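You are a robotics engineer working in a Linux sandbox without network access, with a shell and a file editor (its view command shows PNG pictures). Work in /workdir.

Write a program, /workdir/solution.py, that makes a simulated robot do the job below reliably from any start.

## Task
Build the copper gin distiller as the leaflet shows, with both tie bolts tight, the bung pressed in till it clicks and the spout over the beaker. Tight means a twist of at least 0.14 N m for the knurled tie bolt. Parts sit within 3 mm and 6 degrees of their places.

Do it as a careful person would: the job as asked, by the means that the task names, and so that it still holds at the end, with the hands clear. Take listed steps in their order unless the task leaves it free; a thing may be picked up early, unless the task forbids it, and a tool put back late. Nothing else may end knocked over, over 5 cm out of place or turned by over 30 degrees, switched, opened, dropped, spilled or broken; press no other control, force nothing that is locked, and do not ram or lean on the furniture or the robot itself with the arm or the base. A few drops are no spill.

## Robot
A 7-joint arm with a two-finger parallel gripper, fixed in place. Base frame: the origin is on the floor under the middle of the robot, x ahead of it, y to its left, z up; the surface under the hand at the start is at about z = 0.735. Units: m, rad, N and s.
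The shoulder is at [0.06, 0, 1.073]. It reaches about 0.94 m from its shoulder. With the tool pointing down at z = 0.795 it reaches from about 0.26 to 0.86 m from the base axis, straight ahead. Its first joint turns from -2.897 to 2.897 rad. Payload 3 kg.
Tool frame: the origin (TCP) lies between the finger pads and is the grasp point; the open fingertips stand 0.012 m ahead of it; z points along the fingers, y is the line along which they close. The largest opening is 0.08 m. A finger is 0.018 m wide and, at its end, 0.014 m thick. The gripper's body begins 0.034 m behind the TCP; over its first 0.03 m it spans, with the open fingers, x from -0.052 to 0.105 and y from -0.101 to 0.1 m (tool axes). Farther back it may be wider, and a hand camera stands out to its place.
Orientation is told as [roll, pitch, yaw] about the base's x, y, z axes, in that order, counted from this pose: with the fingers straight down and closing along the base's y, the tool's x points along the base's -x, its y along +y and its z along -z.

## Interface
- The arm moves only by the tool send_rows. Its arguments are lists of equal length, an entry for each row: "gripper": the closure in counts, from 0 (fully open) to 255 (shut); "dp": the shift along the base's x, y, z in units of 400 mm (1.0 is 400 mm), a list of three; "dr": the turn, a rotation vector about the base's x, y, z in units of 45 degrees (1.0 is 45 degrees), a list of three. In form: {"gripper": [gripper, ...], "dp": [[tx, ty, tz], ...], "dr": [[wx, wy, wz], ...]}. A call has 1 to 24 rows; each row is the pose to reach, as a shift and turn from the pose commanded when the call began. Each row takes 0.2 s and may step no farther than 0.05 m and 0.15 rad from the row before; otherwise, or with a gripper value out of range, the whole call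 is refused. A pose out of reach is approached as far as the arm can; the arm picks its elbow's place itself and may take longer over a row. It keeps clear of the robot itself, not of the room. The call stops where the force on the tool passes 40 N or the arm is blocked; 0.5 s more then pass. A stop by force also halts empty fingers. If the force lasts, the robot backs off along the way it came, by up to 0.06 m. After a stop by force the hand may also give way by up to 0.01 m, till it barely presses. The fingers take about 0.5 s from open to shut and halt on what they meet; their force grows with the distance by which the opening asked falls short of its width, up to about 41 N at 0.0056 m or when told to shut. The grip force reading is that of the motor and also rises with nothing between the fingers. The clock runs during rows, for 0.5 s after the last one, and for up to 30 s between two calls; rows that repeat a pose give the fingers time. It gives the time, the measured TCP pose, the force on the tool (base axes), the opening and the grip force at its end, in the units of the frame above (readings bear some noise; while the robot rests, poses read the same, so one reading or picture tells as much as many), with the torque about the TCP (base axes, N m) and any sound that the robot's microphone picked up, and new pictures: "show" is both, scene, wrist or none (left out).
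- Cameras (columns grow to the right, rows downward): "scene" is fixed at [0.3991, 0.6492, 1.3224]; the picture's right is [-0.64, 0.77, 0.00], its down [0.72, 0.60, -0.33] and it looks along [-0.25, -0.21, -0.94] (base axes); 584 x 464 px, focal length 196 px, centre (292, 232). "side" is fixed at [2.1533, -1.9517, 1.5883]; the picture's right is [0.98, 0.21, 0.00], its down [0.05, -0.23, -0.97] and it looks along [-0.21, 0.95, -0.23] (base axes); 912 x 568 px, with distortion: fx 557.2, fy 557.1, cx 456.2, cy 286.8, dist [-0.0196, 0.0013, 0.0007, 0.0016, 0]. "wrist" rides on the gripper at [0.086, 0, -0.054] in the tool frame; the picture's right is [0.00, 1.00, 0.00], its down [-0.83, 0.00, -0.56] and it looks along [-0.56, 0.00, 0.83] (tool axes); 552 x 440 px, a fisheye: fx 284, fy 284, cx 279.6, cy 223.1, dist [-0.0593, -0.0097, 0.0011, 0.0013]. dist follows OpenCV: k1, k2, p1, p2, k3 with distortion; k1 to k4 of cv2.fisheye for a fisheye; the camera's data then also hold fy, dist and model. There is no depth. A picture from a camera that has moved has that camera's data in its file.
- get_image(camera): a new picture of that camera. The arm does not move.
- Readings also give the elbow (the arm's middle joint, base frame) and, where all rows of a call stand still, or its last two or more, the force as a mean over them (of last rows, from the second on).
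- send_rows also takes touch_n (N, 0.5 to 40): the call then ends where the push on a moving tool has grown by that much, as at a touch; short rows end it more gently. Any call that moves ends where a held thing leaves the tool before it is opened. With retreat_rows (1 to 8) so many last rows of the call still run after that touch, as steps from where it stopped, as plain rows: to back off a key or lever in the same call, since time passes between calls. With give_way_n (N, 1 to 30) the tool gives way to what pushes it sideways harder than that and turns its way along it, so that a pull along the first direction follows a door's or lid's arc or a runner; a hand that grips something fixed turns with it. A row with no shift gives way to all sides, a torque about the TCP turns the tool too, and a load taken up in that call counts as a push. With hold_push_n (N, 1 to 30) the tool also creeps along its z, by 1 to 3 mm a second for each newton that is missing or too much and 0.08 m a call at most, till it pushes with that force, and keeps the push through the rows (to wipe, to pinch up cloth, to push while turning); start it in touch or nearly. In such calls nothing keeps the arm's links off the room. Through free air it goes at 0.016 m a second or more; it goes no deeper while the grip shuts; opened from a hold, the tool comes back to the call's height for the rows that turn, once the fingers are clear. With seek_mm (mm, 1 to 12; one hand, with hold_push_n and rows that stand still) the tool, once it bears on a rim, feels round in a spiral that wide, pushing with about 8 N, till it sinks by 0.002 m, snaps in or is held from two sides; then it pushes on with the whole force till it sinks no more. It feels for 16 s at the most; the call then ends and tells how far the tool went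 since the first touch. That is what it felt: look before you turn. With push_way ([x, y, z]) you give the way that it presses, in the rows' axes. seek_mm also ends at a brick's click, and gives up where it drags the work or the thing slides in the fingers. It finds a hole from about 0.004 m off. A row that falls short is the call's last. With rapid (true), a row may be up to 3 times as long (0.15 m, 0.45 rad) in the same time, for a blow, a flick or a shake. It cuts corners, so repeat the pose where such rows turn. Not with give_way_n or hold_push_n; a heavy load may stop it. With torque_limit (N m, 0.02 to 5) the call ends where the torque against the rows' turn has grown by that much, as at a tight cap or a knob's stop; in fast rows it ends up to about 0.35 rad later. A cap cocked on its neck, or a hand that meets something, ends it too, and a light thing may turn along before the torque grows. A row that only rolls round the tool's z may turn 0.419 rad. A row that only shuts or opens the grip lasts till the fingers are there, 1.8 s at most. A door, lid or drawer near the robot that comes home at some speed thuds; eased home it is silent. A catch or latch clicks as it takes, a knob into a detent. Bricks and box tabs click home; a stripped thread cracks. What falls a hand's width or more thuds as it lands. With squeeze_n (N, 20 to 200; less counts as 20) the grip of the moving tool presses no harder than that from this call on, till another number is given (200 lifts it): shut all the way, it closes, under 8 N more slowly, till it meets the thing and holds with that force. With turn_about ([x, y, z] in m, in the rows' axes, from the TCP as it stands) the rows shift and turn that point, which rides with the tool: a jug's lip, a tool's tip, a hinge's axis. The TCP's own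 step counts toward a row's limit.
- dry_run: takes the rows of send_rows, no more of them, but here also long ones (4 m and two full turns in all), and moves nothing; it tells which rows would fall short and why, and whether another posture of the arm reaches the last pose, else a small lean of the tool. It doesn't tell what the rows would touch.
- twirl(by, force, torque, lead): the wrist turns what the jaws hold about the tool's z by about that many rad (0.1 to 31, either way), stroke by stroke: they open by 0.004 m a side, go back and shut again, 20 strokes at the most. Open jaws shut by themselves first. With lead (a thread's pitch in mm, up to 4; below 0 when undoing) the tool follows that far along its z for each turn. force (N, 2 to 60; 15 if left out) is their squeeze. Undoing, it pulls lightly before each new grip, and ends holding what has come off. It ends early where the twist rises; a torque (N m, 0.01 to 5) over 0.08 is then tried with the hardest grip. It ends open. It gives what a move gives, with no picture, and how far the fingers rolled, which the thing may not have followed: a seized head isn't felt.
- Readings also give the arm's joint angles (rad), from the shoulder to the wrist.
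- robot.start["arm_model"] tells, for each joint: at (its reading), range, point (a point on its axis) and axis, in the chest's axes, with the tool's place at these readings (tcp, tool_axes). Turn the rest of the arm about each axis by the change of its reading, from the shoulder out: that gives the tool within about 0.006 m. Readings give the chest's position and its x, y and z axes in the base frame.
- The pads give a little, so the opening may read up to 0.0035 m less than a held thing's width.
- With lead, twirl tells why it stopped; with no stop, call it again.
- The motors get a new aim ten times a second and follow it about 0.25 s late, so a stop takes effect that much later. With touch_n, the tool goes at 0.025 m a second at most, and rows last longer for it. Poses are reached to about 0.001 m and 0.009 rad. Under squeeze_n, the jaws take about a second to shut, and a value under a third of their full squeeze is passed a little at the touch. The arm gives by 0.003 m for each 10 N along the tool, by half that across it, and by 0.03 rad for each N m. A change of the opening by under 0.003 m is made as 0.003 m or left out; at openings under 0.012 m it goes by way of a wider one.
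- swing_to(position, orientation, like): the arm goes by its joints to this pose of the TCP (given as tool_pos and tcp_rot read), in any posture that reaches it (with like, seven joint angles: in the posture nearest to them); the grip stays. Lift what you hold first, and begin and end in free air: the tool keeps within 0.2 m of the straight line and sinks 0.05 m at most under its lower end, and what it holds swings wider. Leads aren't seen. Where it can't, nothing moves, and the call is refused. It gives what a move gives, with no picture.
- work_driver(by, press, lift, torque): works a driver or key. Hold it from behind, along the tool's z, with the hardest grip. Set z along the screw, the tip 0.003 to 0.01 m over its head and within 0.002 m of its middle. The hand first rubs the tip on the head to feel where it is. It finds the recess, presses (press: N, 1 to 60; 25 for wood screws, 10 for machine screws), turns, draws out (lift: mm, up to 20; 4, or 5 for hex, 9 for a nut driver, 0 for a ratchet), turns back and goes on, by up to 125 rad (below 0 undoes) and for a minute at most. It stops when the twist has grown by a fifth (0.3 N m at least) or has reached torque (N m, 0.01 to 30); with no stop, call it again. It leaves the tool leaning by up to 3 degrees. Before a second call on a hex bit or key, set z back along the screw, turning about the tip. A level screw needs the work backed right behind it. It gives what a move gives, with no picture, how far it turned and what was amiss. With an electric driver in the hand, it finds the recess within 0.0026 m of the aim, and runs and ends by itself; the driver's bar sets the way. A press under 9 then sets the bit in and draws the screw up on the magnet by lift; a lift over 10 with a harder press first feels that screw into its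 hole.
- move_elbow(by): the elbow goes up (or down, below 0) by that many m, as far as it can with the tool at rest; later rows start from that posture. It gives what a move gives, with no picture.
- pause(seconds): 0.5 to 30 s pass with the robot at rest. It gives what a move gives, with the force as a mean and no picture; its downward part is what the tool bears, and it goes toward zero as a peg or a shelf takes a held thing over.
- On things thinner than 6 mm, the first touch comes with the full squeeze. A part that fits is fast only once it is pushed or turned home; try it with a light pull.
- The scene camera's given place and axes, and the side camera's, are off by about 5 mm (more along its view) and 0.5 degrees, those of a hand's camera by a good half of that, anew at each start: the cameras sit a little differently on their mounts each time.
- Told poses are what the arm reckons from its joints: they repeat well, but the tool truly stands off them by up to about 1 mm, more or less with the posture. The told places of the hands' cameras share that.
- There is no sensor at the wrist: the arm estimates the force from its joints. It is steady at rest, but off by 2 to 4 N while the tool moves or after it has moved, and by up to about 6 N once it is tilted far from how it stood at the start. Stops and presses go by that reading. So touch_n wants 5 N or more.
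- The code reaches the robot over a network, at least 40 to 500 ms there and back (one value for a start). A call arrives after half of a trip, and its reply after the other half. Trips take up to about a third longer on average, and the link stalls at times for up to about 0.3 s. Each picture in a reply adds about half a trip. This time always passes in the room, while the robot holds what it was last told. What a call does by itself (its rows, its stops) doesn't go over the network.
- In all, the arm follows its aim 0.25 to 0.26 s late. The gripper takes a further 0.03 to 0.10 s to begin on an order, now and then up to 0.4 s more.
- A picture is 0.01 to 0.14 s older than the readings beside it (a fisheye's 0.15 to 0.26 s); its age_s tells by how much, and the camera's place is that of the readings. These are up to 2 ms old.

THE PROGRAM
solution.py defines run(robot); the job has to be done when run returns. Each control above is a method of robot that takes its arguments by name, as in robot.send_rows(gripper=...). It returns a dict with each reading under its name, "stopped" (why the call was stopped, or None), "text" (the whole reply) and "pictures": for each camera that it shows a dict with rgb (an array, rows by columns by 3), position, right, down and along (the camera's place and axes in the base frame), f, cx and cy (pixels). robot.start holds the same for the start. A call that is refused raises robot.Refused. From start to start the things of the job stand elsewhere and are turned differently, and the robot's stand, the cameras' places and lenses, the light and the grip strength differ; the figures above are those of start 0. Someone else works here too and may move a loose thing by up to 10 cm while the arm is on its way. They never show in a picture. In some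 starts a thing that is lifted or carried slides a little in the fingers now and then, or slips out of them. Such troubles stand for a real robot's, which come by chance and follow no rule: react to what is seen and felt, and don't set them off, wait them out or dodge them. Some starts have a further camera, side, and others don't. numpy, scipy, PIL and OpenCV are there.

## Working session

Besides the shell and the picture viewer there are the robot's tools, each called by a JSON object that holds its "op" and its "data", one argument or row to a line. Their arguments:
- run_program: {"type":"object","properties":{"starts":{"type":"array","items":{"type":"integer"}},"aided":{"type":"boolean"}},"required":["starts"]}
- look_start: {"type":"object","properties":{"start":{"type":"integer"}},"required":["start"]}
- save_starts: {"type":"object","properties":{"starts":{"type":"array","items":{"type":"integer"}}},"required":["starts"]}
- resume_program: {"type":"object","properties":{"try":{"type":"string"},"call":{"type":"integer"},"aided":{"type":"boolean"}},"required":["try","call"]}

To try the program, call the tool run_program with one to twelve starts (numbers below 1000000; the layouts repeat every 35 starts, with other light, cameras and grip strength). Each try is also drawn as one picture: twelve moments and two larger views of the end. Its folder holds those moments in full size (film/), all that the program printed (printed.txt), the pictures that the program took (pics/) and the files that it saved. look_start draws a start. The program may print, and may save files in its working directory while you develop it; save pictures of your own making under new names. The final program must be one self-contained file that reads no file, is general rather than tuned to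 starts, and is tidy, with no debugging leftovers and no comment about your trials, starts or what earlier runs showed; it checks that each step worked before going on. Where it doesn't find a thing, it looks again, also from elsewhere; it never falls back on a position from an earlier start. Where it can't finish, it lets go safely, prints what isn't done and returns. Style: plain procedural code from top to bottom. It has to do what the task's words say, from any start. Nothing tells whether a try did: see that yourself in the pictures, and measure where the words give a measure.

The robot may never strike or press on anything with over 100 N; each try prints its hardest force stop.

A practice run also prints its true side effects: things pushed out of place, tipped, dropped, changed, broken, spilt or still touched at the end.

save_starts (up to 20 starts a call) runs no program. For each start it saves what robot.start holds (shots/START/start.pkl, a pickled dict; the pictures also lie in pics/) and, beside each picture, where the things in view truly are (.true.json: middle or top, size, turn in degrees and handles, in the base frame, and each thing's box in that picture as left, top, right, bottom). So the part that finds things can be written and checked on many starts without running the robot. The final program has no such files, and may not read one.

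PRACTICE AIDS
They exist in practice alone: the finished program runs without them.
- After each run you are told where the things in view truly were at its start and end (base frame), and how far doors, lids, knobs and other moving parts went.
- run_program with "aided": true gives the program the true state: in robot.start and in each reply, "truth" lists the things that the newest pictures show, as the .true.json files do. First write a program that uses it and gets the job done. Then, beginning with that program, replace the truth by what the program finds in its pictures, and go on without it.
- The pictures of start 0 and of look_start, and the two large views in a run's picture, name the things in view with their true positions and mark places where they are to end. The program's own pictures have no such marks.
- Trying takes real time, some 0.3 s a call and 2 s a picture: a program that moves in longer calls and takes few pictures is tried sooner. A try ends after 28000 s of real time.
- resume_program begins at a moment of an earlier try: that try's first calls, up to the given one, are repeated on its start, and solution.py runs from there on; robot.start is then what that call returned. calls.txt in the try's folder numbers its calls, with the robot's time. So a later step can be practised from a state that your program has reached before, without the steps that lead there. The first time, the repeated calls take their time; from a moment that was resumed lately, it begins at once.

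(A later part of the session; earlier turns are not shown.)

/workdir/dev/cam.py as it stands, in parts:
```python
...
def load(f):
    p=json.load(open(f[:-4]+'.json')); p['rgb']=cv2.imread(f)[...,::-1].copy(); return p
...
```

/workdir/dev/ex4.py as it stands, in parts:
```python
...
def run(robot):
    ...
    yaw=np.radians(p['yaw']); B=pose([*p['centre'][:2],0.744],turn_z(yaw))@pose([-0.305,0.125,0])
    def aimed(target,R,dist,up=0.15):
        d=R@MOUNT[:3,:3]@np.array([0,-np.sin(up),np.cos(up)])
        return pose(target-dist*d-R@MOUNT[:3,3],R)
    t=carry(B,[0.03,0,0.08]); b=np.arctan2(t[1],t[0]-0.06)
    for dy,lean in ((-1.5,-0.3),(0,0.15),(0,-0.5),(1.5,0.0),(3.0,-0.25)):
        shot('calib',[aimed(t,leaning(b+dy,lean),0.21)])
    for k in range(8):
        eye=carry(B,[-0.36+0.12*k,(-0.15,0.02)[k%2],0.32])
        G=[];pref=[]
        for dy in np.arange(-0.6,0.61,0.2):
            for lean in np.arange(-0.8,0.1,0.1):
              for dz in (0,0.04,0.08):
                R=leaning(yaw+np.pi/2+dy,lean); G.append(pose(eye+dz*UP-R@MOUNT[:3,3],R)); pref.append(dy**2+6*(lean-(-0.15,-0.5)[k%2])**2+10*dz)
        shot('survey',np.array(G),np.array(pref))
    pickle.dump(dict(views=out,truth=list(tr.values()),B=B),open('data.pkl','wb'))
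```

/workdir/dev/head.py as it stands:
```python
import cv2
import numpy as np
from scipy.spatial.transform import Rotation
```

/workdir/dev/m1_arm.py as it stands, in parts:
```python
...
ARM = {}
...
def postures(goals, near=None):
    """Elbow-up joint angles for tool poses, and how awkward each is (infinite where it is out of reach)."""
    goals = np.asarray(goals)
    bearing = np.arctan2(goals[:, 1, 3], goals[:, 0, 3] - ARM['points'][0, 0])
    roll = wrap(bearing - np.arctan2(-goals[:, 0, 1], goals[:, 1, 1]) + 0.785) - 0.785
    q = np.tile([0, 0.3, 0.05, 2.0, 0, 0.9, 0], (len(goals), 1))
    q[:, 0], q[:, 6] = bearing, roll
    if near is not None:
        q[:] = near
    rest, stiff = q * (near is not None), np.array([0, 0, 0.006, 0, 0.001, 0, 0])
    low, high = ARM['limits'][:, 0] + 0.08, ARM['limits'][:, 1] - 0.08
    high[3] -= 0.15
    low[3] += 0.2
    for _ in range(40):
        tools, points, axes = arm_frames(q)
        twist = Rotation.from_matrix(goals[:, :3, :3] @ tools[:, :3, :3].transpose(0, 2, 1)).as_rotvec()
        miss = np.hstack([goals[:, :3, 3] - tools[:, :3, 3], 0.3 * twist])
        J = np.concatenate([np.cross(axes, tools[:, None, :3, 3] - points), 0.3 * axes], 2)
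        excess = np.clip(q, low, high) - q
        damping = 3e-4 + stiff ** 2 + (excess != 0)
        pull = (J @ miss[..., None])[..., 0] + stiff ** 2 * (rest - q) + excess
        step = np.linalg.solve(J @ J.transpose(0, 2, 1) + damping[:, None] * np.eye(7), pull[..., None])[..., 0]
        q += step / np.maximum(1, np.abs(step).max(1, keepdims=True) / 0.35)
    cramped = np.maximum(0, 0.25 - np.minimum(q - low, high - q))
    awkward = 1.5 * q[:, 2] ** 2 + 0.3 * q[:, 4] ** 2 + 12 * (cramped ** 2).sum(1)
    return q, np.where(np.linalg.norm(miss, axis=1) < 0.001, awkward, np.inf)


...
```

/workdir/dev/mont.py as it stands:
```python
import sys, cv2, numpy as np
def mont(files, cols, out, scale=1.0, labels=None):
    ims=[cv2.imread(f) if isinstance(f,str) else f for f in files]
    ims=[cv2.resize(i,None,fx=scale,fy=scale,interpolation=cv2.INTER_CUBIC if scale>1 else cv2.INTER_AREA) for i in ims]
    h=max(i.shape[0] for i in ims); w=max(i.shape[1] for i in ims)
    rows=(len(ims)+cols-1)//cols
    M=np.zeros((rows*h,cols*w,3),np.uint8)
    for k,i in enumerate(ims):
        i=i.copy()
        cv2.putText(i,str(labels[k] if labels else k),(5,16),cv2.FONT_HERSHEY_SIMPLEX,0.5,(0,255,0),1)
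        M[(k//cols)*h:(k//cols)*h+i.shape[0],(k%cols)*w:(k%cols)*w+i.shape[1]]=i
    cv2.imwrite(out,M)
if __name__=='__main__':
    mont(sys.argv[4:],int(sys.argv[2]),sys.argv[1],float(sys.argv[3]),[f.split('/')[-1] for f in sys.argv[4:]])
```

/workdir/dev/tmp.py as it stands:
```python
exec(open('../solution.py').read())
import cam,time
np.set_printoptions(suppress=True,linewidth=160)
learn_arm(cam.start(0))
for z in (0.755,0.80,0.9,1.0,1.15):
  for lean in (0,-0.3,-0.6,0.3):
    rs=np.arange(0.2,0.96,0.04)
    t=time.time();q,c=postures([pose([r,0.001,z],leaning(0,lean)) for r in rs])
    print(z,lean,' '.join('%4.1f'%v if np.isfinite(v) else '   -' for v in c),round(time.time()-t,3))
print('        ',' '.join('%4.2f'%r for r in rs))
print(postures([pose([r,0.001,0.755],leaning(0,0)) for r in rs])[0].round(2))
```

```bash
cd /workdir/dev; python - <<'E'
s=open('m1_arm.py').read()
s=s.replace("""    low, high = ARM['limits'][:, 0] + 0.08, ARM['limits'][:, 1] - 0.08
    high[3] -= 0.15
    low[3] += 0.2
""","""    low, high = ARM['limits'][:, 0] + [0.1, 0.1, 0.1, 0.4, 0.1, 0.1, 0.1], ARM['limits'][:, 1] - 0.06
""").replace("0.25 - np.minimum","0.2 - np.minimum")
open('m1_arm.py','w').write(s)
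E
cat head.py v1_shapes.py v2_kit.py v3_vision.py m1_arm.py ex4.py > ../solution.py; python tmp.py | head -21
```

```text
0.755 0  2.6    -    -  1.2  0.4  0.1  0.0  0.0  0.0  0.0  0.0  0.0  0.0  0.0  0.0  0.0  0.0    -    - 0.013
0.755 -0.3    -    -  1.0  0.2  0.0  0.0  0.0  0.0  0.0  0.0  0.0  0.0  0.0  0.0  0.0    -    -    -    - 0.013
0.755 -0.6  2.1  0.3  0.0  0.0  0.0  0.0  0.0  0.0  0.0  0.0  0.0  0.0  0.0  0.0    -    -    -    -    - 0.013
0.755 0.3    -    -    -    -    -    -  0.5  0.1  0.0  0.0  0.0  0.0  0.0  0.0  0.0  0.0  0.0  0.0    - 0.013
0.8 0    -  2.7  2.6    -    -  0.2  0.0  0.0  0.0  0.0  0.0  0.0  0.0  0.0  0.0  0.0  0.0    -    - 0.013
0.8 -0.3    -    -    -  0.3  0.0  0.0  0.0  0.0  0.0  0.0  0.0  0.0  0.0  0.0  0.0  0.3    -    -    - 0.013
0.8 -0.6    -    -  0.1  0.0  0.0  0.0  0.0  0.0  0.0  0.0  0.0  0.0  0.0  0.0    -    -    -    -    - 0.013
0.8 0.3    -    -    -    -    -  1.7  0.2  0.0  0.0  0.0  0.0  0.0  0.0  0.0  0.0  0.0  0.0  0.0    - 0.013
0.9 0    -    -    -    -    -  0.2  0.0  0.0  0.0  0.0  0.0  0.0  0.0  0.0  0.0  0.0  0.0    -    - 0.014
0.9 -0.3    -    -  3.1  0.3  0.0  0.0  0.0  0.0  0.0  0.0  0.0  0.0  0.0  0.0  0.0  0.3    -    -    - 0.013
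0.9 -0.6  4.5    -  0.1  0.0  0.0  0.0  0.0  0.0  0.0  0.0  0.0  0.0  0.0  0.0    -    -    -    -    - 0.013
0.9 0.3    -    -    -    -    -  2.5  0.4  0.1  0.0  0.0  0.0  0.0  0.0  0.0  0.0  0.0  0.0  0.0  0.0 0.013
1.0 0    -    -    -  1.3  0.2  0.0  0.0  0.0  0.0  0.0  0.0  0.0  0.0  0.0  0.0  0.0  0.0    -    - 0.013
1.0 -0.3    -  1.4  0.3  0.0  0.0  0.0  0.0  0.0  0.0  0.0  0.0  0.0  0.0  0.0  0.0    -    -    -    - 0.013
1.0 -0.6  0.4  0.1  0.0  0.0  0.0  0.0  0.0  0.0  0.0  0.0  0.0  0.0  0.0  0.5    -    -    -    -    - 0.013
1.0 0.3    -    -    -    -    -  1.2  0.2  0.0  0.0  0.0  0.0  0.0  0.0  0.0  0.0  0.0  0.0  0.0    - 0.013
1.15 0  0.0  0.0  0.0  0.0  0.0  0.0  0.0  0.0  0.0  0.0  0.0  0.0  0.0  0.0  0.0  0.0    -    -    - 0.013
1.15 -0.3  0.0  0.0  0.0  0.0  0.0  0.0  0.0  0.0  0.0  0.0  0.0  0.0  0.0  0.0    -    -    -    -    - 0.012
1.15 -0.6  0.0  0.0  0.0  0.0  0.0  0.0  0.0  0.0  0.0  0.0  0.0  0.0    -    -    -    -    -    -    - 0.013
1.15 0.3    -  0.6  0.2  0.1  0.0  0.0  0.0  0.0  0.0  0.0  0.0  0.0  0.0  0.0  0.0  0.0  0.0  0.4    - 0.012
         0.20 0.24 0.28 0.32 0.36 0.40 0.44 0.48 0.52 0.56 0.60 0.64 0.68 0.72 0.76 0.80 0.84 0.88 0.92
```

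{"op": "run_program", "data": {
  "starts": [0,1,3,7],
  "aided": true
}}

```text
start 0: the program ran to its end; ended at 54 s after 33 calls; force stops 0; side effects: none; picture: runs/007_start0/film.png
truly, at the start (base frame, m): bubble plate middle [0.243, 0.597, 0.762], turned -120.0 degrees; bubble cap middle [0.036, 0.699, 0.752], turned 97.0 degrees; sight glass middle [0.017, 0.484, 0.758], turned 54.0 degrees; bubble plate middle [-0.064, 0.542, 0.756], turned 139.0 degrees; bubble cap middle [0.073, 0.767, 0.747], turned 97.0 degrees; sight glass middle [0.171, 0.704, 0.758], turned -53.0 degrees; bubble plate middle [0.071, 0.381, 0.753], turned -17.0 degrees; bubble cap middle [0.08, 0.525, 0.752], turned -45.0 degrees; sight glass middle [0.023, 0.582, 0.758], turned -45.0 degrees; botanical chamber middle [0.521, 0.307, 0.764], turned 53.0 degrees; botanical basket middle [0.25, 0.255, 0.757], turned -133.0 degrees; distiller head middle [0.575, 0.242, 0.766], turned -45.0 degrees; condenser middle [0.716, 0.073, 0.822], turned -38.0 degrees; swan neck pipe middle [0.469, 0.165, 0.773], turned -45.0 degrees; dial thermometer middle [0.508, 0.052, 0.762], turned 135.0 degrees; receiving beaker middle [0.314, 0.293, 0.771], turned -44.0 degrees
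truly, at the end (base frame, m): bubble plate middle [0.243, 0.597, 0.762], turned -120.0 degrees; bubble cap middle [0.036, 0.699, 0.752], turned 97.0 degrees; sight glass middle [0.017, 0.484, 0.758], turned 54.0 degrees; bubble plate middle [-0.064, 0.542, 0.756], turned 139.0 degrees; bubble cap middle [0.073, 0.767, 0.747], turned 97.0 degrees; sight glass middle [0.171, 0.704, 0.758], turned -53.0 degrees; bubble plate middle [0.071, 0.381, 0.753], turned -17.0 degrees; bubble cap middle [0.08, 0.525, 0.752], turned -45.0 degrees; sight glass middle [0.023, 0.582, 0.758], turned -45.0 degrees; botanical chamber middle [0.521, 0.307, 0.764], turned 53.0 degrees; botanical basket middle [0.25, 0.255, 0.757], turned -133.0 degrees; distiller head middle [0.575, 0.242, 0.766], turned -45.0 degrees; condenser middle [0.716, 0.073, 0.822], turned -38.0 degrees; swan neck pipe middle [0.469, 0.165, 0.773], turned -45.0 degrees; dial thermometer middle [0.508, 0.052, 0.762], turned 135.0 degrees; receiving beaker middle [0.314, 0.293, 0.771], turned -44.0 degrees
over 4.2 None 0.237 None [-0.1 -0.5 -0.4] [ 0.95 -0.33  0.    2.25  0.    1.38 -0.  ] [-0.01  0.    0.    0.    0.    0.    0.  ] [ 0.2  0.2 -0.2]
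over 7.2 None 0.214 None [ 0.2 -0.2 -0.1] [-0.   -0.33  0.    2.25  0.    1.38 -0.  ] [ 0.  0. -0. -0. -0.  0.  0.] [ 0.2  0.3 -0.2]
over 10.0 None 0.227 None [-0.3  0.4 -0.2] [-0.95 -0.33  0.    2.25  0.    1.38 -0.  ] [ 0.03 -0.   -0.03  0.   -0.   -0.    0.  ] [-0.  -0.3  0.1]
calib 14.2 None 0.239 None [-0.7  0.1  0.1] [0.83 0.18 0.01 2.16 0.37 0.9  1.11] [-0.05 -0.    0.05  0.   -0.01 -0.    0.01] [ 0.3 -0.5  0.2]
calib 17.1 None 0.239 None [-0.4  0.2  0.4] [ 0.97  0.01  0.    2.42 -0.    0.55 -0.  ] [-0.17 -0.    0.17  0.   -0.01 -0.    0.01] [ 0.5 -0.3  0.2]
calib 19.9 None 0.222 None [-0.5 -0.  -0.1] [ 0.97  0.61  0.    1.47 -0.    1.56  0.  ] [-0.02  0.    0.03 -0.   -0.01  0.    0.01] [ 0.3 -0.1 -0.1]
calib 23.4 None 0.236 None [ 0.2 -0.  -0.2] [ 0.97  0.12  0.    2.22 -0.    0.79 -1.51] [-0.08 -0.    0.08  0.   -0.01 -0.    0.01] [ 0.1  0.1 -0.1]
calib 26.6 None 0.22 None [-0.4 -0.1  0.4] [ 0.98 -0.02  0.    2.5  -0.09  0.41 -2.91] [-0.16 -0.    0.16  0.    0.01 -0.   -0.01] [-0.  -0.  -0.2]
survey 33.0 None 0.227 None [-0.1 -0.6  0.3] [1.58 0.49 0.   1.55 0.08 1.17 0.77] [-0.02 -0.    0.03  0.   -0.01 -0.    0.01] [0.4 0.  0. ]
survey 35.7 None 0.239 None [ 0.4 -0.5 -0.1] [1.23 0.93 0.01 0.87 0.29 1.75 0.65] [-0.02 -0.    0.04  0.   -0.02 -0.    0.01] [-0.3 -0.1 -0.1]
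survey 39.0 None 0.213 None [-0.2  0.3  0.2] [1.26 0.1  0.   2.12 0.1  1.1  0.42] [-0.03 -0.    0.03  0.    0.   -0.    0.  ] [ 0.7 -0.  -0.2]
survey 41.6 None 0.212 None [ 0.3 -0.1  0.2] [0.97 0.62 0.   1.38 0.09 1.64 0.17] [-0.01  0.    0.01 -0.   -0.01  0.    0.  ] [ 0.1  0.3 -0.4]
survey 44.7 None 0.209 None [ 0.2  0.1 -0.1] [ 0.81 -0.07  0.    2.33  0.01  1.08  0.02] [ 0.04  0.   -0.04  0.    0.   -0.   -0.  ] [0.1 0.1 0.1]
survey 47.5 None 0.228 None [-0.3 -0.2 -0.4] [ 0.63  0.61  0.    1.4  -0.07  1.63 -0.14] [ 0.02 -0.   -0.02  0.01  0.01 -0.   -0.01] [-0.2  0.1 -0. ]
survey 50.2 None 0.214 None [ 0.2 -1.   0.3] [ 0.35  0.07  0.    2.16 -0.09  1.1  -0.39] [ 0.04 -0.   -0.05  0.    0.01 -0.   -0.01] [ 0.1  0.4 -0.3]
survey 53.9 None 0.239 None [-0.3  0.2  0.2] [ 0.33  0.99 -0.01  0.75 -0.22  1.85 -0.47] [ 0.01 -0.   -0.03  0.    0.02 -0.   -0.01] [ 0.2 -0.5  0. ]

start 1: the program ran to its end; ended at 48 s after 33 calls; force stops 0; side effects: none; picture: runs/007_start1/film.png
truly, at the start (base frame, m): bubble plate middle [0.551, 0.532, 0.747], turned -125.0 degrees; bubble cap middle [0.161, 0.636, 0.752], turned -15.0 degrees; sight glass middle [0.151, 0.79, 0.758], turned 115.0 degrees; bubble plate middle [0.236, 0.568, 0.763], turned -45.0 degrees; bubble cap middle [0.159, 0.531, 0.752], turned 93.0 degrees; sight glass middle [0.122, 0.681, 0.758], turned -45.0 degrees; bubble plate middle [0.369, 0.293, 0.756], turned 64.0 degrees; bubble cap middle [0.115, 0.561, 0.752], turned -45.0 degrees; sight glass middle [0.059, 0.617, 0.758], turned -45.0 degrees; botanical chamber middle [0.568, 0.363, 0.764], turned -45.0 degrees; botanical basket middle [0.292, 0.405, 0.757], turned -133.0 degrees; distiller head middle [0.59, 0.23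, 0.766], turned -145.0 degrees; condenser middle [0.669, 0.124, 0.831], turned -85.0 degrees; swan neck pipe middle [0.504, 0.2, 0.773], turned -45.0 degrees; dial thermometer middle [0.784, 0.148, 0.753], turned 105.0 degrees; receiving beaker middle [0.325, 0.232, 0.771], turned 43.0 degrees
truly, at the end (base frame, m): bubble plate middle [0.551, 0.532, 0.747], turned -125.0 degrees; bubble cap middle [0.161, 0.636, 0.752], turned -15.0 degrees; sight glass middle [0.151, 0.79, 0.758], turned 115.0 degrees; bubble plate middle [0.236, 0.568, 0.763], turned -45.0 degrees; bubble cap middle [0.159, 0.531, 0.752], turned 93.0 degrees; sight glass middle [0.122, 0.681, 0.758], turned -45.0 degrees; bubble plate middle [0.369, 0.293, 0.756], turned 64.0 degrees; bubble cap middle [0.115, 0.561, 0.752], turned -45.0 degrees; sight glass middle [0.059, 0.617, 0.758], turned -45.0 degrees; botanical chamber middle [0.568, 0.363, 0.764], turned -45.0 degrees; botanical basket middle [0.292, 0.405, 0.757], turned -133.0 degrees; distiller head middle [0.59, 0.23, 0.766], turned -145.0 degrees; condenser middle [0.669, 0.124, 0.831], turned -85.0 degrees; swan neck pipe middle [0.504, 0.2, 0.773], turned -45.0 degrees; dial thermometer middle [0.784, 0.148, 0.753], turned 105.0 degrees; receiving beaker middle [0.325, 0.232, 0.771], turned 43.0 degrees
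over 2.5 None 0.166 None [-0.8  0.4  0.1] [ 0.95 -0.33  0.    2.25  0.    1.38 -0.  ] [-0.03  0.    0.03  0.    0.01  0.   -0.01] [ 0.1  0.3 -0.4]
over 4.9 None 0.185 None [-0.3 -0.6 -0.5] [-0.   -0.33  0.    2.25  0.    1.38 -0.  ] [ 0.01 -0.   -0.01  0.   -0.   -0.   -0.  ] [0.1 0.2 0.1]
over 7.4 None 0.161 None [-0.6 -0.5  0. ] [-0.95 -0.33  0.    2.25  0.    1.38 -0.  ] [ 0.03 -0.   -0.03  0.   -0.   -0.    0.  ] [ 0.7  0.6 -0.2]
calib 11.1 None 0.161 None [ 0.2  0.7 -0.5] [0.82 0.3  0.01 1.98 0.36 0.95 1.15] [-0.02  0.    0.02  0.   -0.01 -0.01  0.01] [-0.   0.1 -0. ]
calib 13.6 None 0.174 None [-0.2  0.2  0.3] [ 0.96  0.14  0.    2.26 -0.    0.6   0.  ] [-0.09  0.    0.09 -0.   -0.02  0.    0.02] [-0.1  0.4 -0.1]
calib 16.4 None 0.194 None [-0.3 -0.4  0.1] [ 0.96  0.8   0.    1.14 -0.    1.69  0.  ] [-0.02 -0.    0.03  0.   -0.02  0.    0.01] [ 0.1  0.3 -0.1]
calib 19.4 None 0.174 None [0.1 0.1 0.3] [ 0.95  0.25  0.    2.04 -0.    0.85 -1.51] [-0.04 -0.    0.05  0.   -0.02 -0.    0.01] [-0.2 -0.  -0.1]
calib 22.2 None 0.183 None [-0.3 -0.2  0.2] [ 0.97  0.11  0.    2.34 -0.09  0.45 -2.92] [-0.13 -0.    0.13  0.   -0.03 -0.    0.02] [ 0.2 -0.   0. ]
survey 28.1 None 0.176 None [-0.   0.2 -0.3] [1.53 0.62 0.   1.34 0.07 1.26 0.73] [-0.01 -0.    0.01  0.   -0.   -0.01 -0.  ] [0.2 0.2 0.1]
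survey 30.6 None 0.185 None [-1.3  0.2 -0.3] [1.15 0.92 0.02 0.9  0.4  1.61 0.94] [ 0.   -0.    0.    0.01  0.   -0.01  0.  ] [-0.   0.5 -0.2]
survey 34.0 None 0.186 None [ 0.  -0.5  0.3] [1.22 0.23 0.   1.95 0.09 1.15 0.39] [-0.01 -0.    0.01  0.   -0.    0.    0.01] [-0.3  0.4 -0.1]
survey 36.6 None 0.172 None [ 0.2 -0.  -0.1] [0.96 0.85 0.   1.   0.08 1.79 0.17] [ 0.01 -0.01 -0.03  0.01  0.02 -0.01 -0.01] [-0.2  0.2 -0.4]
survey 39.5 None 0.165 None [ 0.1 -0.3 -0.1] [0.81 0.07 0.   2.16 0.   1.12 0.02] [ 0.02 -0.   -0.02  0.   -0.   -0.    0.  ] [ 0.1  0.4 -0. ]
survey 42.2 None 0.168 None [0.1 0.1 0.1] [ 0.64  0.82 -0.    1.03 -0.07  1.78 -0.14] [ 0.01 -0.   -0.02  0.01  0.02 -0.01 -0.01] [ 0.1  0.3 -0.5]
survey 44.8 None 0.167 None [-0.  -0.2  0.4] [ 0.38  0.2   0.    1.99 -0.09  1.14 -0.36] [ 0.02  0.   -0.02 -0.    0.01  0.   -0.01] [ 0.2  0.5 -0.4]
survey 48.0 None 0.187 None [-0.1 -0.  -0.3] [ 0.41  0.98 -0.01  0.77 -0.27  1.68 -0.77] [ 0.01 -0.01 -0.02  0.01  0.02 -0.01 -0.  ] [-0.1  0.  -0.1]

start 3: the program ran to its end; ended at 48 s after 33 calls; force stops 0; side effects: none; picture: runs/007_start3/film.png
truly, at the start (base frame, m): bubble plate middle [0.608, 0.385, 0.763], turned -90.0 degrees; bubble cap middle [0.521, 0.457, 0.752], turned -35.0 degrees; sight glass middle [0.556, 0.638, 0.756], turned -122.0 degrees; bubble plate middle [0.518, 0.385, 0.763], turned -90.0 degrees; bubble cap middle [0.591, 0.566, 0.752], turned -149.0 degrees; sight glass middle [0.52, 0.525, 0.758], turned -176.0 degrees; bubble plate middle [0.318, 0.526, 0.753], turned 37.0 degrees; bubble cap middle [0.428, 0.465, 0.752], turned -90.0 degrees; sight glass middle [0.428, 0.545, 0.758], turned -90.0 degrees; botanical chamber middle [0.69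, -0.029, 0.755], turned 97.0 degrees; botanical basket middle [0.424, 0.209, 0.757], turned -10.0 degrees; distiller head middle [0.554, -0.153, 0.766], turned -169.0 degrees; condenser middle [0.43, -0.228, 0.831], turned -150.0 degrees; swan neck pipe middle [0.448, -0.065, 0.773], turned -90.0 degrees; dial thermometer middle [0.568, -0.304, 0.753], turned 60.0 degrees; receiving beaker middle [0.44, 0.041, 0.771], turned -84.0 degrees
truly, at the end (base frame, m): bubble plate middle [0.608, 0.385, 0.763], turned -90.0 degrees; bubble cap middle [0.521, 0.457, 0.752], turned -35.0 degrees; sight glass middle [0.556, 0.638, 0.756], turned -122.0 degrees; bubble plate middle [0.518, 0.385, 0.763], turned -90.0 degrees; bubble cap middle [0.591, 0.566, 0.752], turned -149.0 degrees; sight glass middle [0.52, 0.525, 0.758], turned -176.0 degrees; bubble plate middle [0.318, 0.526, 0.753], turned 37.0 degrees; bubble cap middle [0.428, 0.465, 0.752], turned -90.0 degrees; sight glass middle [0.428, 0.545, 0.758], turned -90.0 degrees; botanical chamber middle [0.69, -0.029, 0.755], turned 97.0 degrees; botanical basket middle [0.424, 0.209, 0.757], turned -10.0 degrees; distiller head middle [0.554, -0.153, 0.766], turned -169.0 degrees; condenser middle [0.43, -0.228, 0.831], turned -150.0 degrees; swan neck pipe middle [0.448, -0.065, 0.773], turned -90.0 degrees; dial thermometer middle [0.568, -0.304, 0.753], turned 60.0 degrees; receiving beaker middle [0.44, 0.041, 0.771], turned -84.0 degrees
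over 3.1 None 0.227 None [-0.6  0.5 -0.2] [ 0.95 -0.33  0.    2.25  0.    1.38 -0.  ] [-0.03  0.    0.03  0.    0.01 -0.   -0.01] [0.1 0.2 0. ]
over 5.9 None 0.205 None [ 0.  -0.1  0. ] [-0.   -0.33  0.    2.25  0.    1.38 -0.  ] [ 0. -0. -0.  0.  0. -0. -0.] [ 0.1  0.1 -0.2]
over 8.8 None 0.219 None [-0.7 -0.2 -0.4] [-0.95 -0.33  0.    2.25  0.    1.38 -0.  ] [ 0.03  0.   -0.03 -0.   -0.01  0.    0.01] [0.4 0.2 0.1]
calib 11.8 None 0.217 None [-0.1  0.5 -0.1] [0.24 0.21 0.01 2.11 0.37 0.92 1.12] [ 0.    0.   -0.   -0.   -0.    0.01  0.  ] [ 0.2 -0.4  0. ]
calib 14.5 None 0.222 None [-0.1  0.1 -0.1] [ 0.39  0.05  0.    2.38 -0.    0.56 -0.  ] [-0.11 -0.    0.11  0.   -0.   -0.    0.  ] [ 0.4  0.2 -0.2]
calib 17.3 None 0.21 None [ 0.   0.1 -0.5] [ 0.39  0.66  0.    1.39 -0.    1.59  0.  ] [-0.03 -0.    0.04  0.   -0.02 -0.01  0.01] [ 0.2 -0.1  0. ]
calib 20.5 None 0.228 None [ 0.4 -0.   0. ] [ 0.38  0.16  0.    2.17 -0.    0.81 -1.51] [-0.03  0.    0.03  0.   -0.01 -0.    0.01] [-0.2  0.  -0.5]
calib 23.6 None 0.215 None [ 0.1 -0.3  0. ] [ 0.4   0.02  0.    2.46 -0.09  0.42 -2.91] [-0.12 -0.    0.12  0.    0.   -0.   -0.01] [ 0.2 -0.3 -0.3]
survey 29.9 None 0.21 None [-0.1  0.3  0.1] [0.91 0.77 0.01 1.09 0.08 1.34 0.9 ] [ 0.    0.   -0.01 -0.    0.01  0.   -0.  ] [ 0.3 -0.1  0. ]
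survey 31.8 None 0.23 None [ 0.1 -0.1  0. ] [0.55 1.05 0.02 0.68 0.39 1.71 0.96] [-0.01 -0.01  0.03  0.01 -0.02 -0.01  0.01] [ 0.4 -0.4  0.2]
survey 35.1 None 0.204 None [ 0.2 -0.3 -0. ] [0.65 0.22 0.01 1.96 0.13 1.12 0.59] [-0.01  0.    0.01 -0.   -0.    0.   -0.  ] [-0.1  0.5  0. ]
survey 37.5 None 0.223 None [ 0.3 -0.1 -0.6] [0.33 0.66 0.01 1.31 0.16 1.64 0.31] [ 0.01 -0.   -0.01  0.    0.   -0.   -0.01] [ 0.  -0.   0.7]
survey 40.3 None 0.201 None [-0.3 -0.2 -0.2] [ 0.25 -0.08  0.    2.34  0.06  1.07  0.22] [ 0.06  0.   -0.06  0.   -0.    0.    0.01] [0.  0.1 0.1]
survey 42.8 None 0.199 None [ 0.5 -0.3  0.3] [-0.    0.51  0.    1.55 -0.    1.58  0.  ] [ 0.  0. -0. -0.  0.  0. -0.] [-0.1  0.1 -0.4]
survey 45.2 None 0.218 None [-0.3 -0.4  0.5] [-0.25 -0.08  0.    2.34 -0.06  1.07 -0.22] [ 0.11 -0.   -0.11  0.   -0.01 -0.    0.01] [ 0.3 -0.1 -0.1]
survey 48.1 None 0.226 None [-0.5  0.1 -0.7] [-0.34  0.66 -0.    1.31 -0.16  1.64 -0.31] [ 0.03  0.   -0.04  0.    0.02  0.   -0.01] [-0.1  0.2  0.3]

start 7: the program ran to its end; ended at 59 s after 33 calls; force stops 0; side effects: none; picture: runs/007_start7/film.png
truly, at the start (base frame, m): bubble plate middle [0.727, -0.178, 0.76], turned -132.0 degrees; bubble cap middle [0.789, 0.066, 0.752], turned -105.0 degrees; sight glass middle [0.851, 0.033, 0.758], turned 139.0 degrees; bubble plate middle [0.375, -0.11, 0.756], turned 22.0 degrees; bubble cap middle [0.612, -0.028, 0.752], turned -43.0 degrees; sight glass middle [0.554, 0.054, 0.758], turned 121.0 degrees; bubble plate middle [0.61, 0.125, 0.756], turned -103.0 degrees; bubble cap middle [0.631, 0.026, 0.752], turned -135.0 degrees; sight glass middle [0.688, 0.083, 0.758], turned -135.0 degrees; botanical chamber middle [0.432, -0.438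, 0.764], turned 137.0 degrees; botanical basket middle [0.373, -0.359, 0.757], turned -135.0 degrees; distiller head middle [0.39, -0.517, 0.766], turned 53.0 degrees; condenser middle [0.136, -0.366, 0.831], turned 115.0 degrees; swan neck pipe middle [0.271, -0.363, 0.773], turned -135.0 degrees; dial thermometer middle [0.179, -0.569, 0.753], turned 171.0 degrees; receiving beaker middle [0.392, -0.213, 0.771], turned 133.0 degrees
truly, at the end (base frame, m): bubble plate middle [0.727, -0.178, 0.76], turned -132.0 degrees; sight glass middle [0.851, 0.033, 0.758], turned 139.0 degrees; bubble plate middle [0.375, -0.11, 0.756], turned 22.0 degrees; sight glass middle [0.554, 0.054, 0.758], turned 121.0 degrees; bubble plate middle [0.61, 0.125, 0.756], turned -103.0 degrees; sight glass middle [0.688, 0.083, 0.758], turned -135.0 degrees; botanical chamber middle [0.432, -0.438, 0.764], turned 137.0 degrees; botanical basket middle [0.373, -0.359, 0.757], turned -135.0 degrees; distiller head middle [0.39, -0.517, 0.766], turned 53.0 degrees; condenser middle [0.136, -0.366, 0.831], turned 115.0 degrees; swan neck pipe middle [0.271, -0.363, 0.773], turned -135.0 degrees; dial thermometer middle [0.179, -0.569, 0.753], turned 171.0 degrees; receiving beaker middle [0.392, -0.213, 0.771], turned 133.0 degrees; knurled tie bolt middle [0.329, -0.553, 0.827], turned -135.0 degrees; knurled tie bolt middle [0.287, -0.596, 0.827], turned -135.0 degrees; filler bung middle [0.457, -0.08, 0.756], turned 41.0 degrees
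over 3.8 None 0.248 None [-0.9 -0.   0.1] [ 0.95 -0.33  0.    2.25  0.    1.38 -0.  ] [-0.03 -0.    0.03 -0.    0.01  0.   -0.01] [0.6 0.2 0.1]
over 7.3 None 0.254 None [ 0.3 -0.2  0.2] [-0.   -0.33  0.    2.25  0.    1.38 -0.  ] [-0.  0.  0. -0.  0.  0. -0.] [ 0.1  0.3 -0.3]
over 10.6 None 0.243 None [-0.4 -0.6  0.2] [-0.96 -0.33  0.    2.25  0.    1.38 -0.  ] [ 0.03 -0.   -0.03 -0.   -0.01  0.    0.  ] [-0.3  0.4  0.1]
calib 13.9 None 0.225 None [ 0.5 -0.1  0.1] [-0.63  0.22  0.01  2.1   0.37  0.92  1.12] [-0. -0.  0.  0. -0. -0. -0.] [-0.5 -0.3 -0.1]
calib 17.2 None 0.227 None [ 0.2 -0.2 -0.2] [-0.48  0.06  0.    2.37  0.    0.56 -0.  ] [-0.09 -0.    0.09  0.   -0.01 -0.    0.01] [0.2 0.  0.1]
calib 20.7 None 0.226 None [ 0.2 -0.3  0.1] [-0.48  0.67  0.    1.38 -0.    1.6   0.  ] [ 0.01 -0.   -0.01  0.    0.   -0.   -0.01] [-0.3  0.3 -0.4]
calib 24.5 None 0.241 None [-0.1 -0.2 -0.1] [-0.49  0.17  0.    2.17 -0.    0.81 -1.51] [-0.03 -0.    0.03  0.   -0.01 -0.    0.  ] [-0.3  0.4 -0.1]
calib 28.3 None 0.232 None [ 0.1 -0.2  0. ] [-0.47  0.03  0.    2.45 -0.09  0.42 -2.91] [-0.1 -0.   0.1  0.  -0.  -0.   0. ] [-0.3  0.   0.1]
survey 35.3 None 0.232 None [-0.1  0.3 -0.1] [0.07 0.67 0.   1.26 0.08 1.28 0.84] [ 0.02 -0.   -0.03  0.    0.01 -0.   -0.01] [ 0.2 -0.3 -0.6]
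survey 37.9 None 0.246 None [ 0.4 -0.8  0.1] [-0.29  0.99  0.02  0.79  0.37  1.69  0.89] [ 0.01  0.01 -0.01 -0.01  0.01  0.01 -0.  ] [-0.5  0.8 -0.3]
survey 41.8 None 0.254 None [-0.6  0.3 -0.4] [-0.21  0.19  0.01  2.    0.12  1.12  0.52] [ 0. -0. -0. -0.  0.  0.  0.] [ 0.2  0.4 -0.2]
survey 44.8 None 0.247 None [-0.1 -0.2  0.5] [-0.52  0.68  0.01  1.28  0.13  1.66  0.25] [ 0.03  0.   -0.04 -0.    0.02  0.01 -0.02] [-0.2  0.3 -0.9]
survey 48.4 None 0.236 None [-0.  -0.1  0.2] [-0.63 -0.05  0.    2.31  0.04  1.08  0.14] [ 0.08  0.   -0.08 -0.   -0.    0.    0.  ] [-0.  -0.  -0.3]
survey 51.6 None 0.235 None [-0.2  0.1  0.3] [-0.85  0.58  0.    1.44 -0.03  1.62 -0.05] [ 0.02 -0.   -0.03  0.    0.01 -0.   -0.01] [-0.1  0.2 -0.8]
survey 54.8 None 0.244 None [-0.1  0.1 -0. ] [-1.11  0.01  0.    2.24 -0.07  1.09 -0.28] [ 0.09  0.   -0.09 -0.    0.01  0.    0.  ] [ 0.1  0.  -0.3]
survey 58.5 None 0.232 None [-0.3 -0.4  0.1] [-1.16  0.81 -0.    1.07 -0.18  1.73 -0.37] [ 0.02 -0.   -0.03  0.01  0.02 -0.01 -0.01] [ 0.1  0.4 -0.2]
```

```bash
cd /workdir; ls -la --time-style=full-iso runs/007_start*/ | head -40; cat runs/007_start0/calls.txt | head -12; cd dev; python - <<'E'
import pickle
for s in (0,7):
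    d=pickle.load(open(f'../runs/007_start{s}/data.pkl','rb'))
    for t in d['truth']:
        if 'bolt' in t['name'] or 'bung' in t['name'] or t['name'] not in ('bubble plate','bubble cap','sight glass'): print(t)
E
```

```text
runs/007_start0/:
total 1400
drwxr-xr-x  4 agent agent    4096 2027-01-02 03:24:18.504785918 +0000 .
drwxr-xr-x 10 agent agent    4096 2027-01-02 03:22:48.548781618 +0000 ..
-rw-r--r--  1 agent agent     630 1970-01-01 00:00:00.000000000 +0000 calls.txt
-rw-r--r--  1 agent agent   10699 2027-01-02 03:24:10.158675216 +0000 data.pkl
drwxr-xr-x  2 agent agent    4096 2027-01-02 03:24:18.492785917 +0000 film
-rw-r--r--  1 agent agent 1373883 1970-01-01 00:00:00.000000000 +0000 film.png
drwxr-xr-x  2 agent agent    4096 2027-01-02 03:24:10.144245585 +0000 pics
-rw-r--r--  1 agent agent    2331 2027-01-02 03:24:10.152785519 +0000 printed.txt
-rw-r--r--  1 agent agent   20265 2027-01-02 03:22:48.446600026 +0000 solution.py

runs/007_start1/:
total 1440
drwxr-xr-x  4 agent agent    4096 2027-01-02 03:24:05.252785285 +0000 .
drwxr-xr-x 10 agent agent    4096 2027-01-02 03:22:48.548781618 +0000 ..
-rw-r--r--  1 agent agent     628 1970-01-01 00:00:00.000000000 +0000 calls.txt
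-rw-r--r--  1 agent agent   10699 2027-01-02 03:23:56.042435782 +0000 data.pkl
drwxr-xr-x  2 agent agent    4096 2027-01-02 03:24:05.240785284 +0000 film
-rw-r--r--  1 agent agent 1417193 1970-01-01 00:00:00.000000000 +0000 film.png
drwxr-xr-x  2 agent agent    4096 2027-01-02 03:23:56.031140135 +0000 pics
-rw-r--r--  1 agent agent    2332 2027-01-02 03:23:56.040784844 +0000 printed.txt
-rw-r--r--  1 agent agent   20265 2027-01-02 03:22:45.050855746 +0000 solution.py

runs/007_start3/:
total 1356
drwxr-xr-x  4 agent agent    4096 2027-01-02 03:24:00.348785050 +0000 .
drwxr-xr-x 10 agent agent    4096 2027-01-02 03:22:48.548781618 +0000 ..
-rw-r--r--  1 agent agent     628 1970-01-01 00:00:00.000000000 +0000 calls.txt
-rw-r--r--  1 agent agent   10699 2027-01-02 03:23:52.136032331 +0000 data.pkl
drwxr-xr-x  2 agent agent    4096 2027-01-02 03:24:00.336785050 +0000 film
-rw-r--r--  1 agent agent 1327795 1970-01-01 00:00:00.000000000 +0000 film.png
drwxr-xr-x  2 agent agent    4096 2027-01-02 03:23:52.113767487 +0000 pics
-rw-r--r--  1 agent agent    2311 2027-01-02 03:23:52.132784657 +0000 printed.txt
-rw-r--r--  1 agent agent   20265 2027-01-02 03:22:42.335423830 +0000 solution.py

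runs/007_start7/:
total 1384
drwxr-xr-x  4 agent agent    4096 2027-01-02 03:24:15.652785782 +0000 .
drwxr-xr-x 10 agent agent    4096 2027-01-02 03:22:48.548781618 +0000 ..
1 1.3 s send_rows
2 4.2 s swing_to
3 4.5 s get_image
4 7.2 s swing_to
5 7.5 s get_image
6 10.0 s swing_to
7 10.3 s get_image
8 14.2 s swing_to
9 14.5 s get_image
10 17.1 s swing_to
11 17.3 s get_image
12 19.9 s swing_to
{'name': 'botanical chamber', 'centre': [0.521, 0.307, 0.764], 'size': [0.058, 0.058, 0.04], 'yaw': 53.0, 'tilt': 0, 'foot_top_z': [0.744, 0.784]}
{'name': 'botanical basket', 'centre': [0.25, 0.255, 0.757], 'size': [0.044, 0.044, 0.026], 'yaw': -133.0, 'tilt': 0, 'foot_top_z': [0.744, 0.77]}
{'name': 'distiller head', 'centre': [0.575, 0.242, 0.766], 'size': [0.058, 0.113, 0.044], 'yaw': -45.0, 'tilt': 0, 'foot_top_z': [0.744, 0.788]}
{'name': 'condenser', 'centre': [0.716, 0.073, 0.822], 'size': [0.038, 0.091, 0.174], 'yaw': -38.0, 'tilt': 0, 'foot_top_z': [0.735, 0.909]}
{'name': 'swan neck pipe', 'centre': [0.469, 0.165, 0.773], 'size': [0.138, 0.012, 0.058], 'yaw': -45.0, 'tilt': 0, 'foot_top_z': [0.744, 0.802]}
{'name': 'dial thermometer', 'centre': [0.508, 0.052, 0.762], 'size': [0.03, 0.03, 0.036], 'yaw': 135.0, 'tilt': 0, 'foot_top_z': [0.744, 0.78]}
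{'name': 'receiving beaker', 'centre': [0.314, 0.293, 0.771], 'size': [0.042, 0.042, 0.055], 'yaw': -44.0, 'tilt': 0, 'foot_top_z': [0.744, 0.799]}
{'name': 'botanical chamber', 'centre': [0.432, -0.438, 0.764], 'size': [0.058, 0.058, 0.04], 'yaw': 137.0, 'tilt': 0, 'foot_top_z': [0.744, 0.784]}
{'name': 'botanical basket', 'centre': [0.373, -0.359, 0.757], 'size': [0.044, 0.044, 0.026], 'yaw': -135.0, 'tilt': 0, 'foot_top_z': [0.744, 0.77]}
{'name': 'distiller head', 'centre': [0.39, -0.517, 0.766], 'size': [0.058, 0.113, 0.044], 'yaw': 53.0, 'tilt': 0, 'foot_top_z': [0.744, 0.788]}
{'name': 'condenser', 'centre': [0.136, -0.366, 0.831], 'size': [0.038, 0.091, 0.174], 'yaw': 115.0, 'tilt': 0, 'foot_top_z': [0.744, 0.917]}
{'name': 'swan neck pipe', 'centre': [0.271, -0.363, 0.773], 'size': [0.138, 0.012, 0.058], 'yaw': -135.0, 'tilt': 0, 'foot_top_z': [0.744, 0.802]}
{'name': 'dial thermometer', 'centre': [0.179, -0.569, 0.753], 'size': [0.03, 0.03, 0.036], 'yaw': 171.0, 'tilt': 0, 'foot_top_z': [0.735, 0.771]}
{'name': 'receiving beaker', 'centre': [0.392, -0.213, 0.771], 'size': [0.042, 0.042, 0.055], 'yaw': 133.0, 'tilt': 0, 'foot_top_z': [0.744, 0.799]}
{'name': 'knurled tie bolt', 'centre': [0.329, -0.553, 0.827], 'size': [0.023, 0.023, 0.167], 'yaw': -135.0, 'tilt': 1, 'foot_top_z': [0.744, 0.911]}
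{'name': 'knurled tie bolt', 'centre': [0.287, -0.596, 0.827], 'size': [0.023, 0.023, 0.167], 'yaw': -135.0, 'tilt': 1, 'foot_top_z': [0.744, 0.911]}
{'name': 'filler bung', 'centre': [0.457, -0.08, 0.756], 'size': [0.024, 0.024, 0.025], 'yaw': 41.0, 'tilt': 0, 'foot_top_z': [0.744, 0.769]}
```

```bash
cd /workdir/dev; python mont.py m1.png 4 0.85 $(ls ../runs/007_start7/pics/*_wrist.png | tail -16)
```

```text
(no output)
```

View /workdir/dev/m1.png

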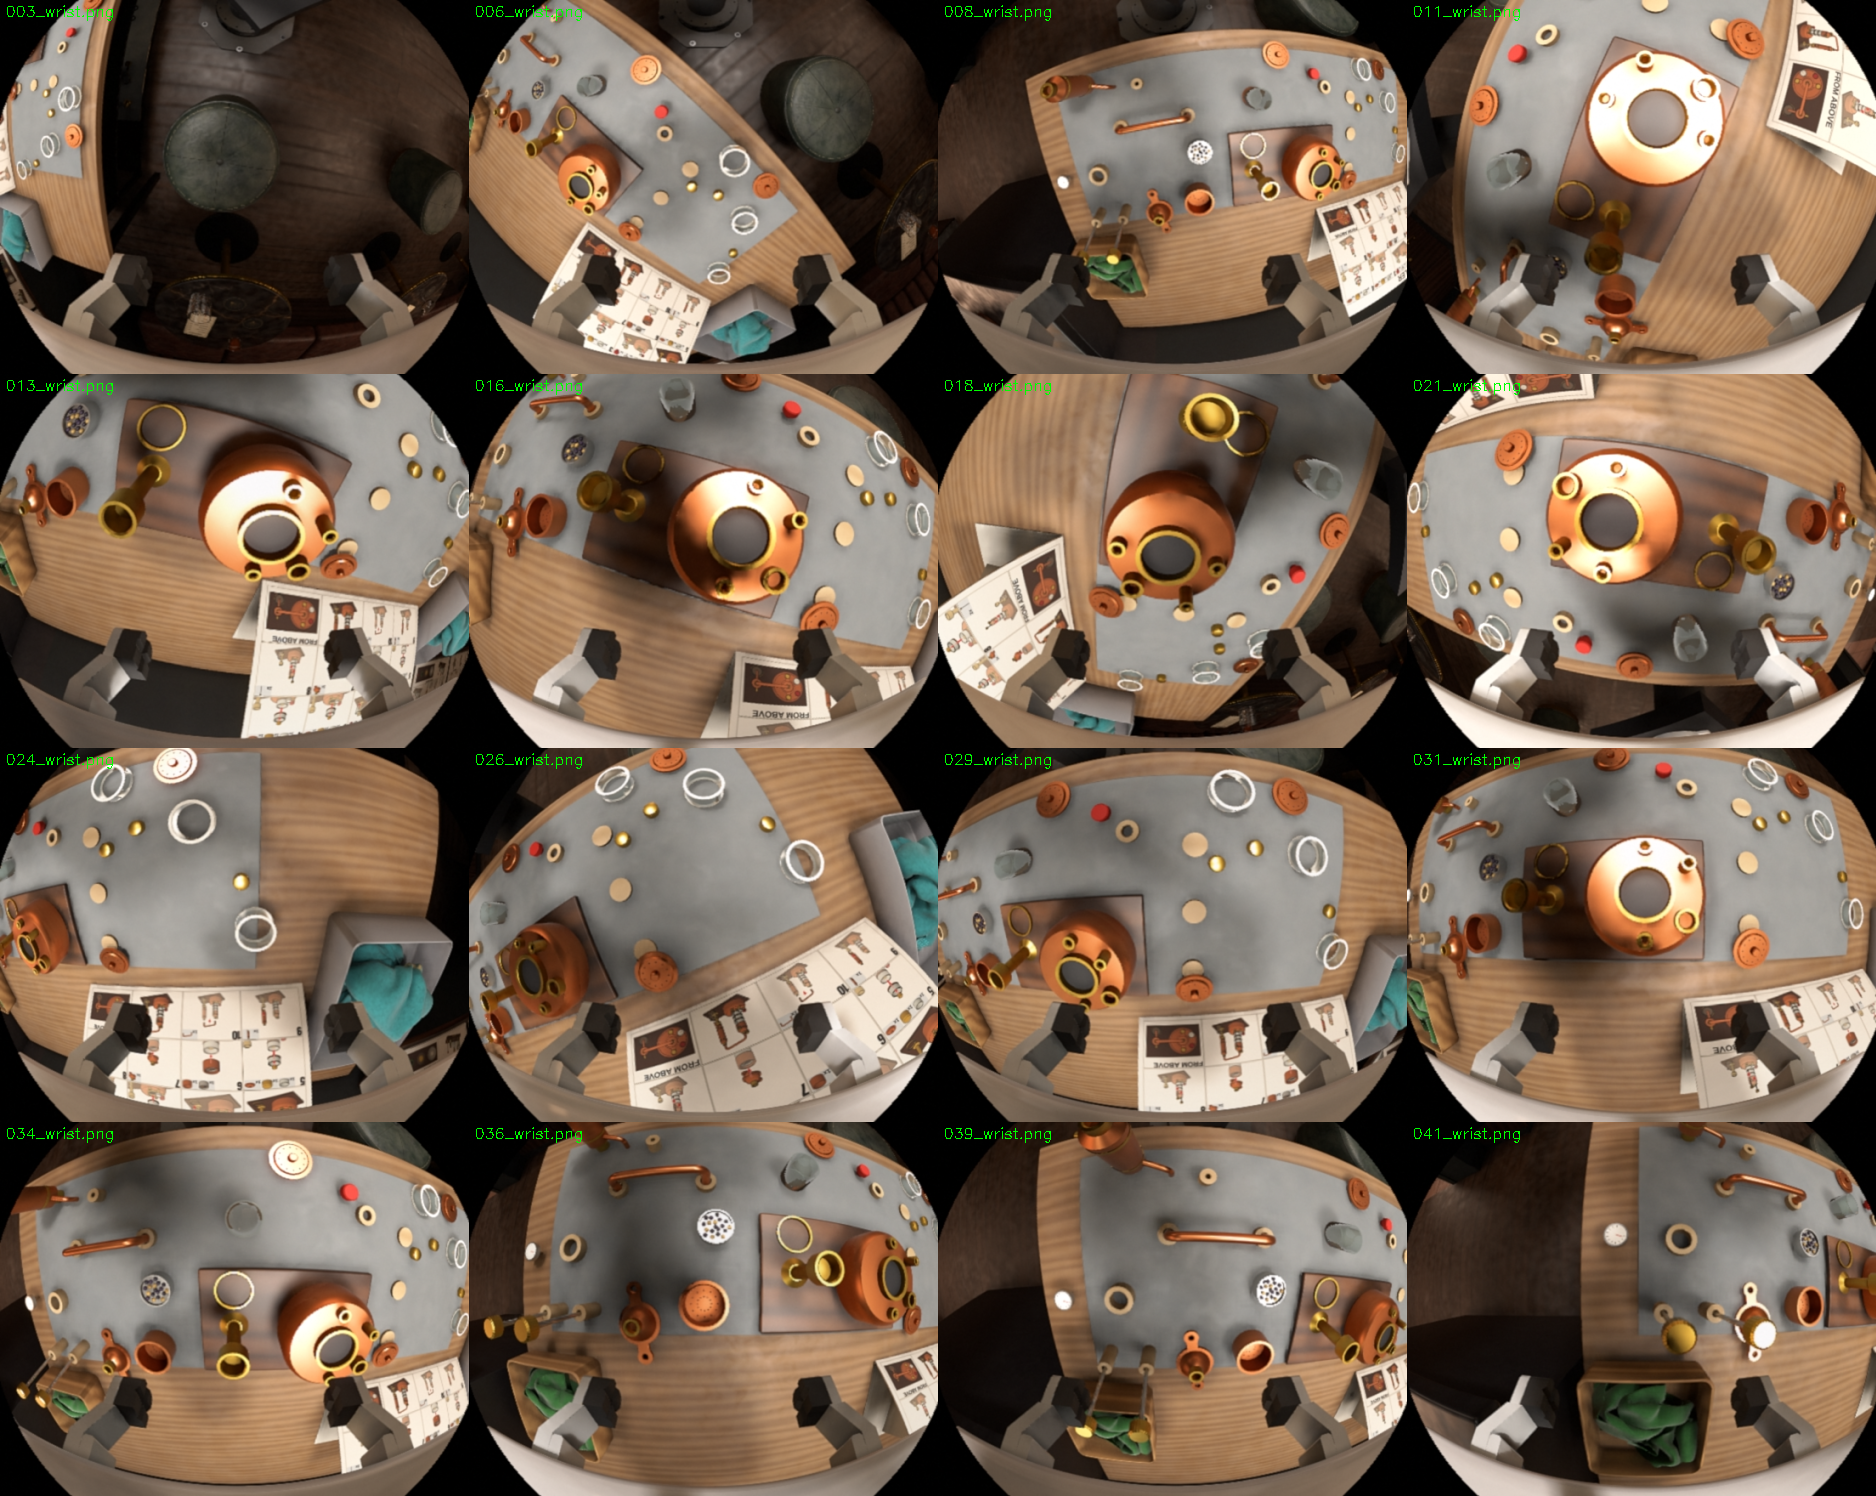

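```bash
cd /workdir/dev; python - <<'E'
s=open('ex4.py').read()
s=s.replace("(-0.15,0.02)[k%2],0.32","(-0.23,-0.05)[k%2],0.33").replace("(-0.15,-0.5)[k%2]","(-0.2,-0.45)[k%2]")
import re
s=re.sub(r"        print\(tag,r\['t'\].*\n","",s)
open('ex4.py','w').write(s)
E
cat head.py v1_shapes.py v2_kit.py v3_vision.py m1_arm.py ex4.py > ../solution.py
```

```text
(no output)
```

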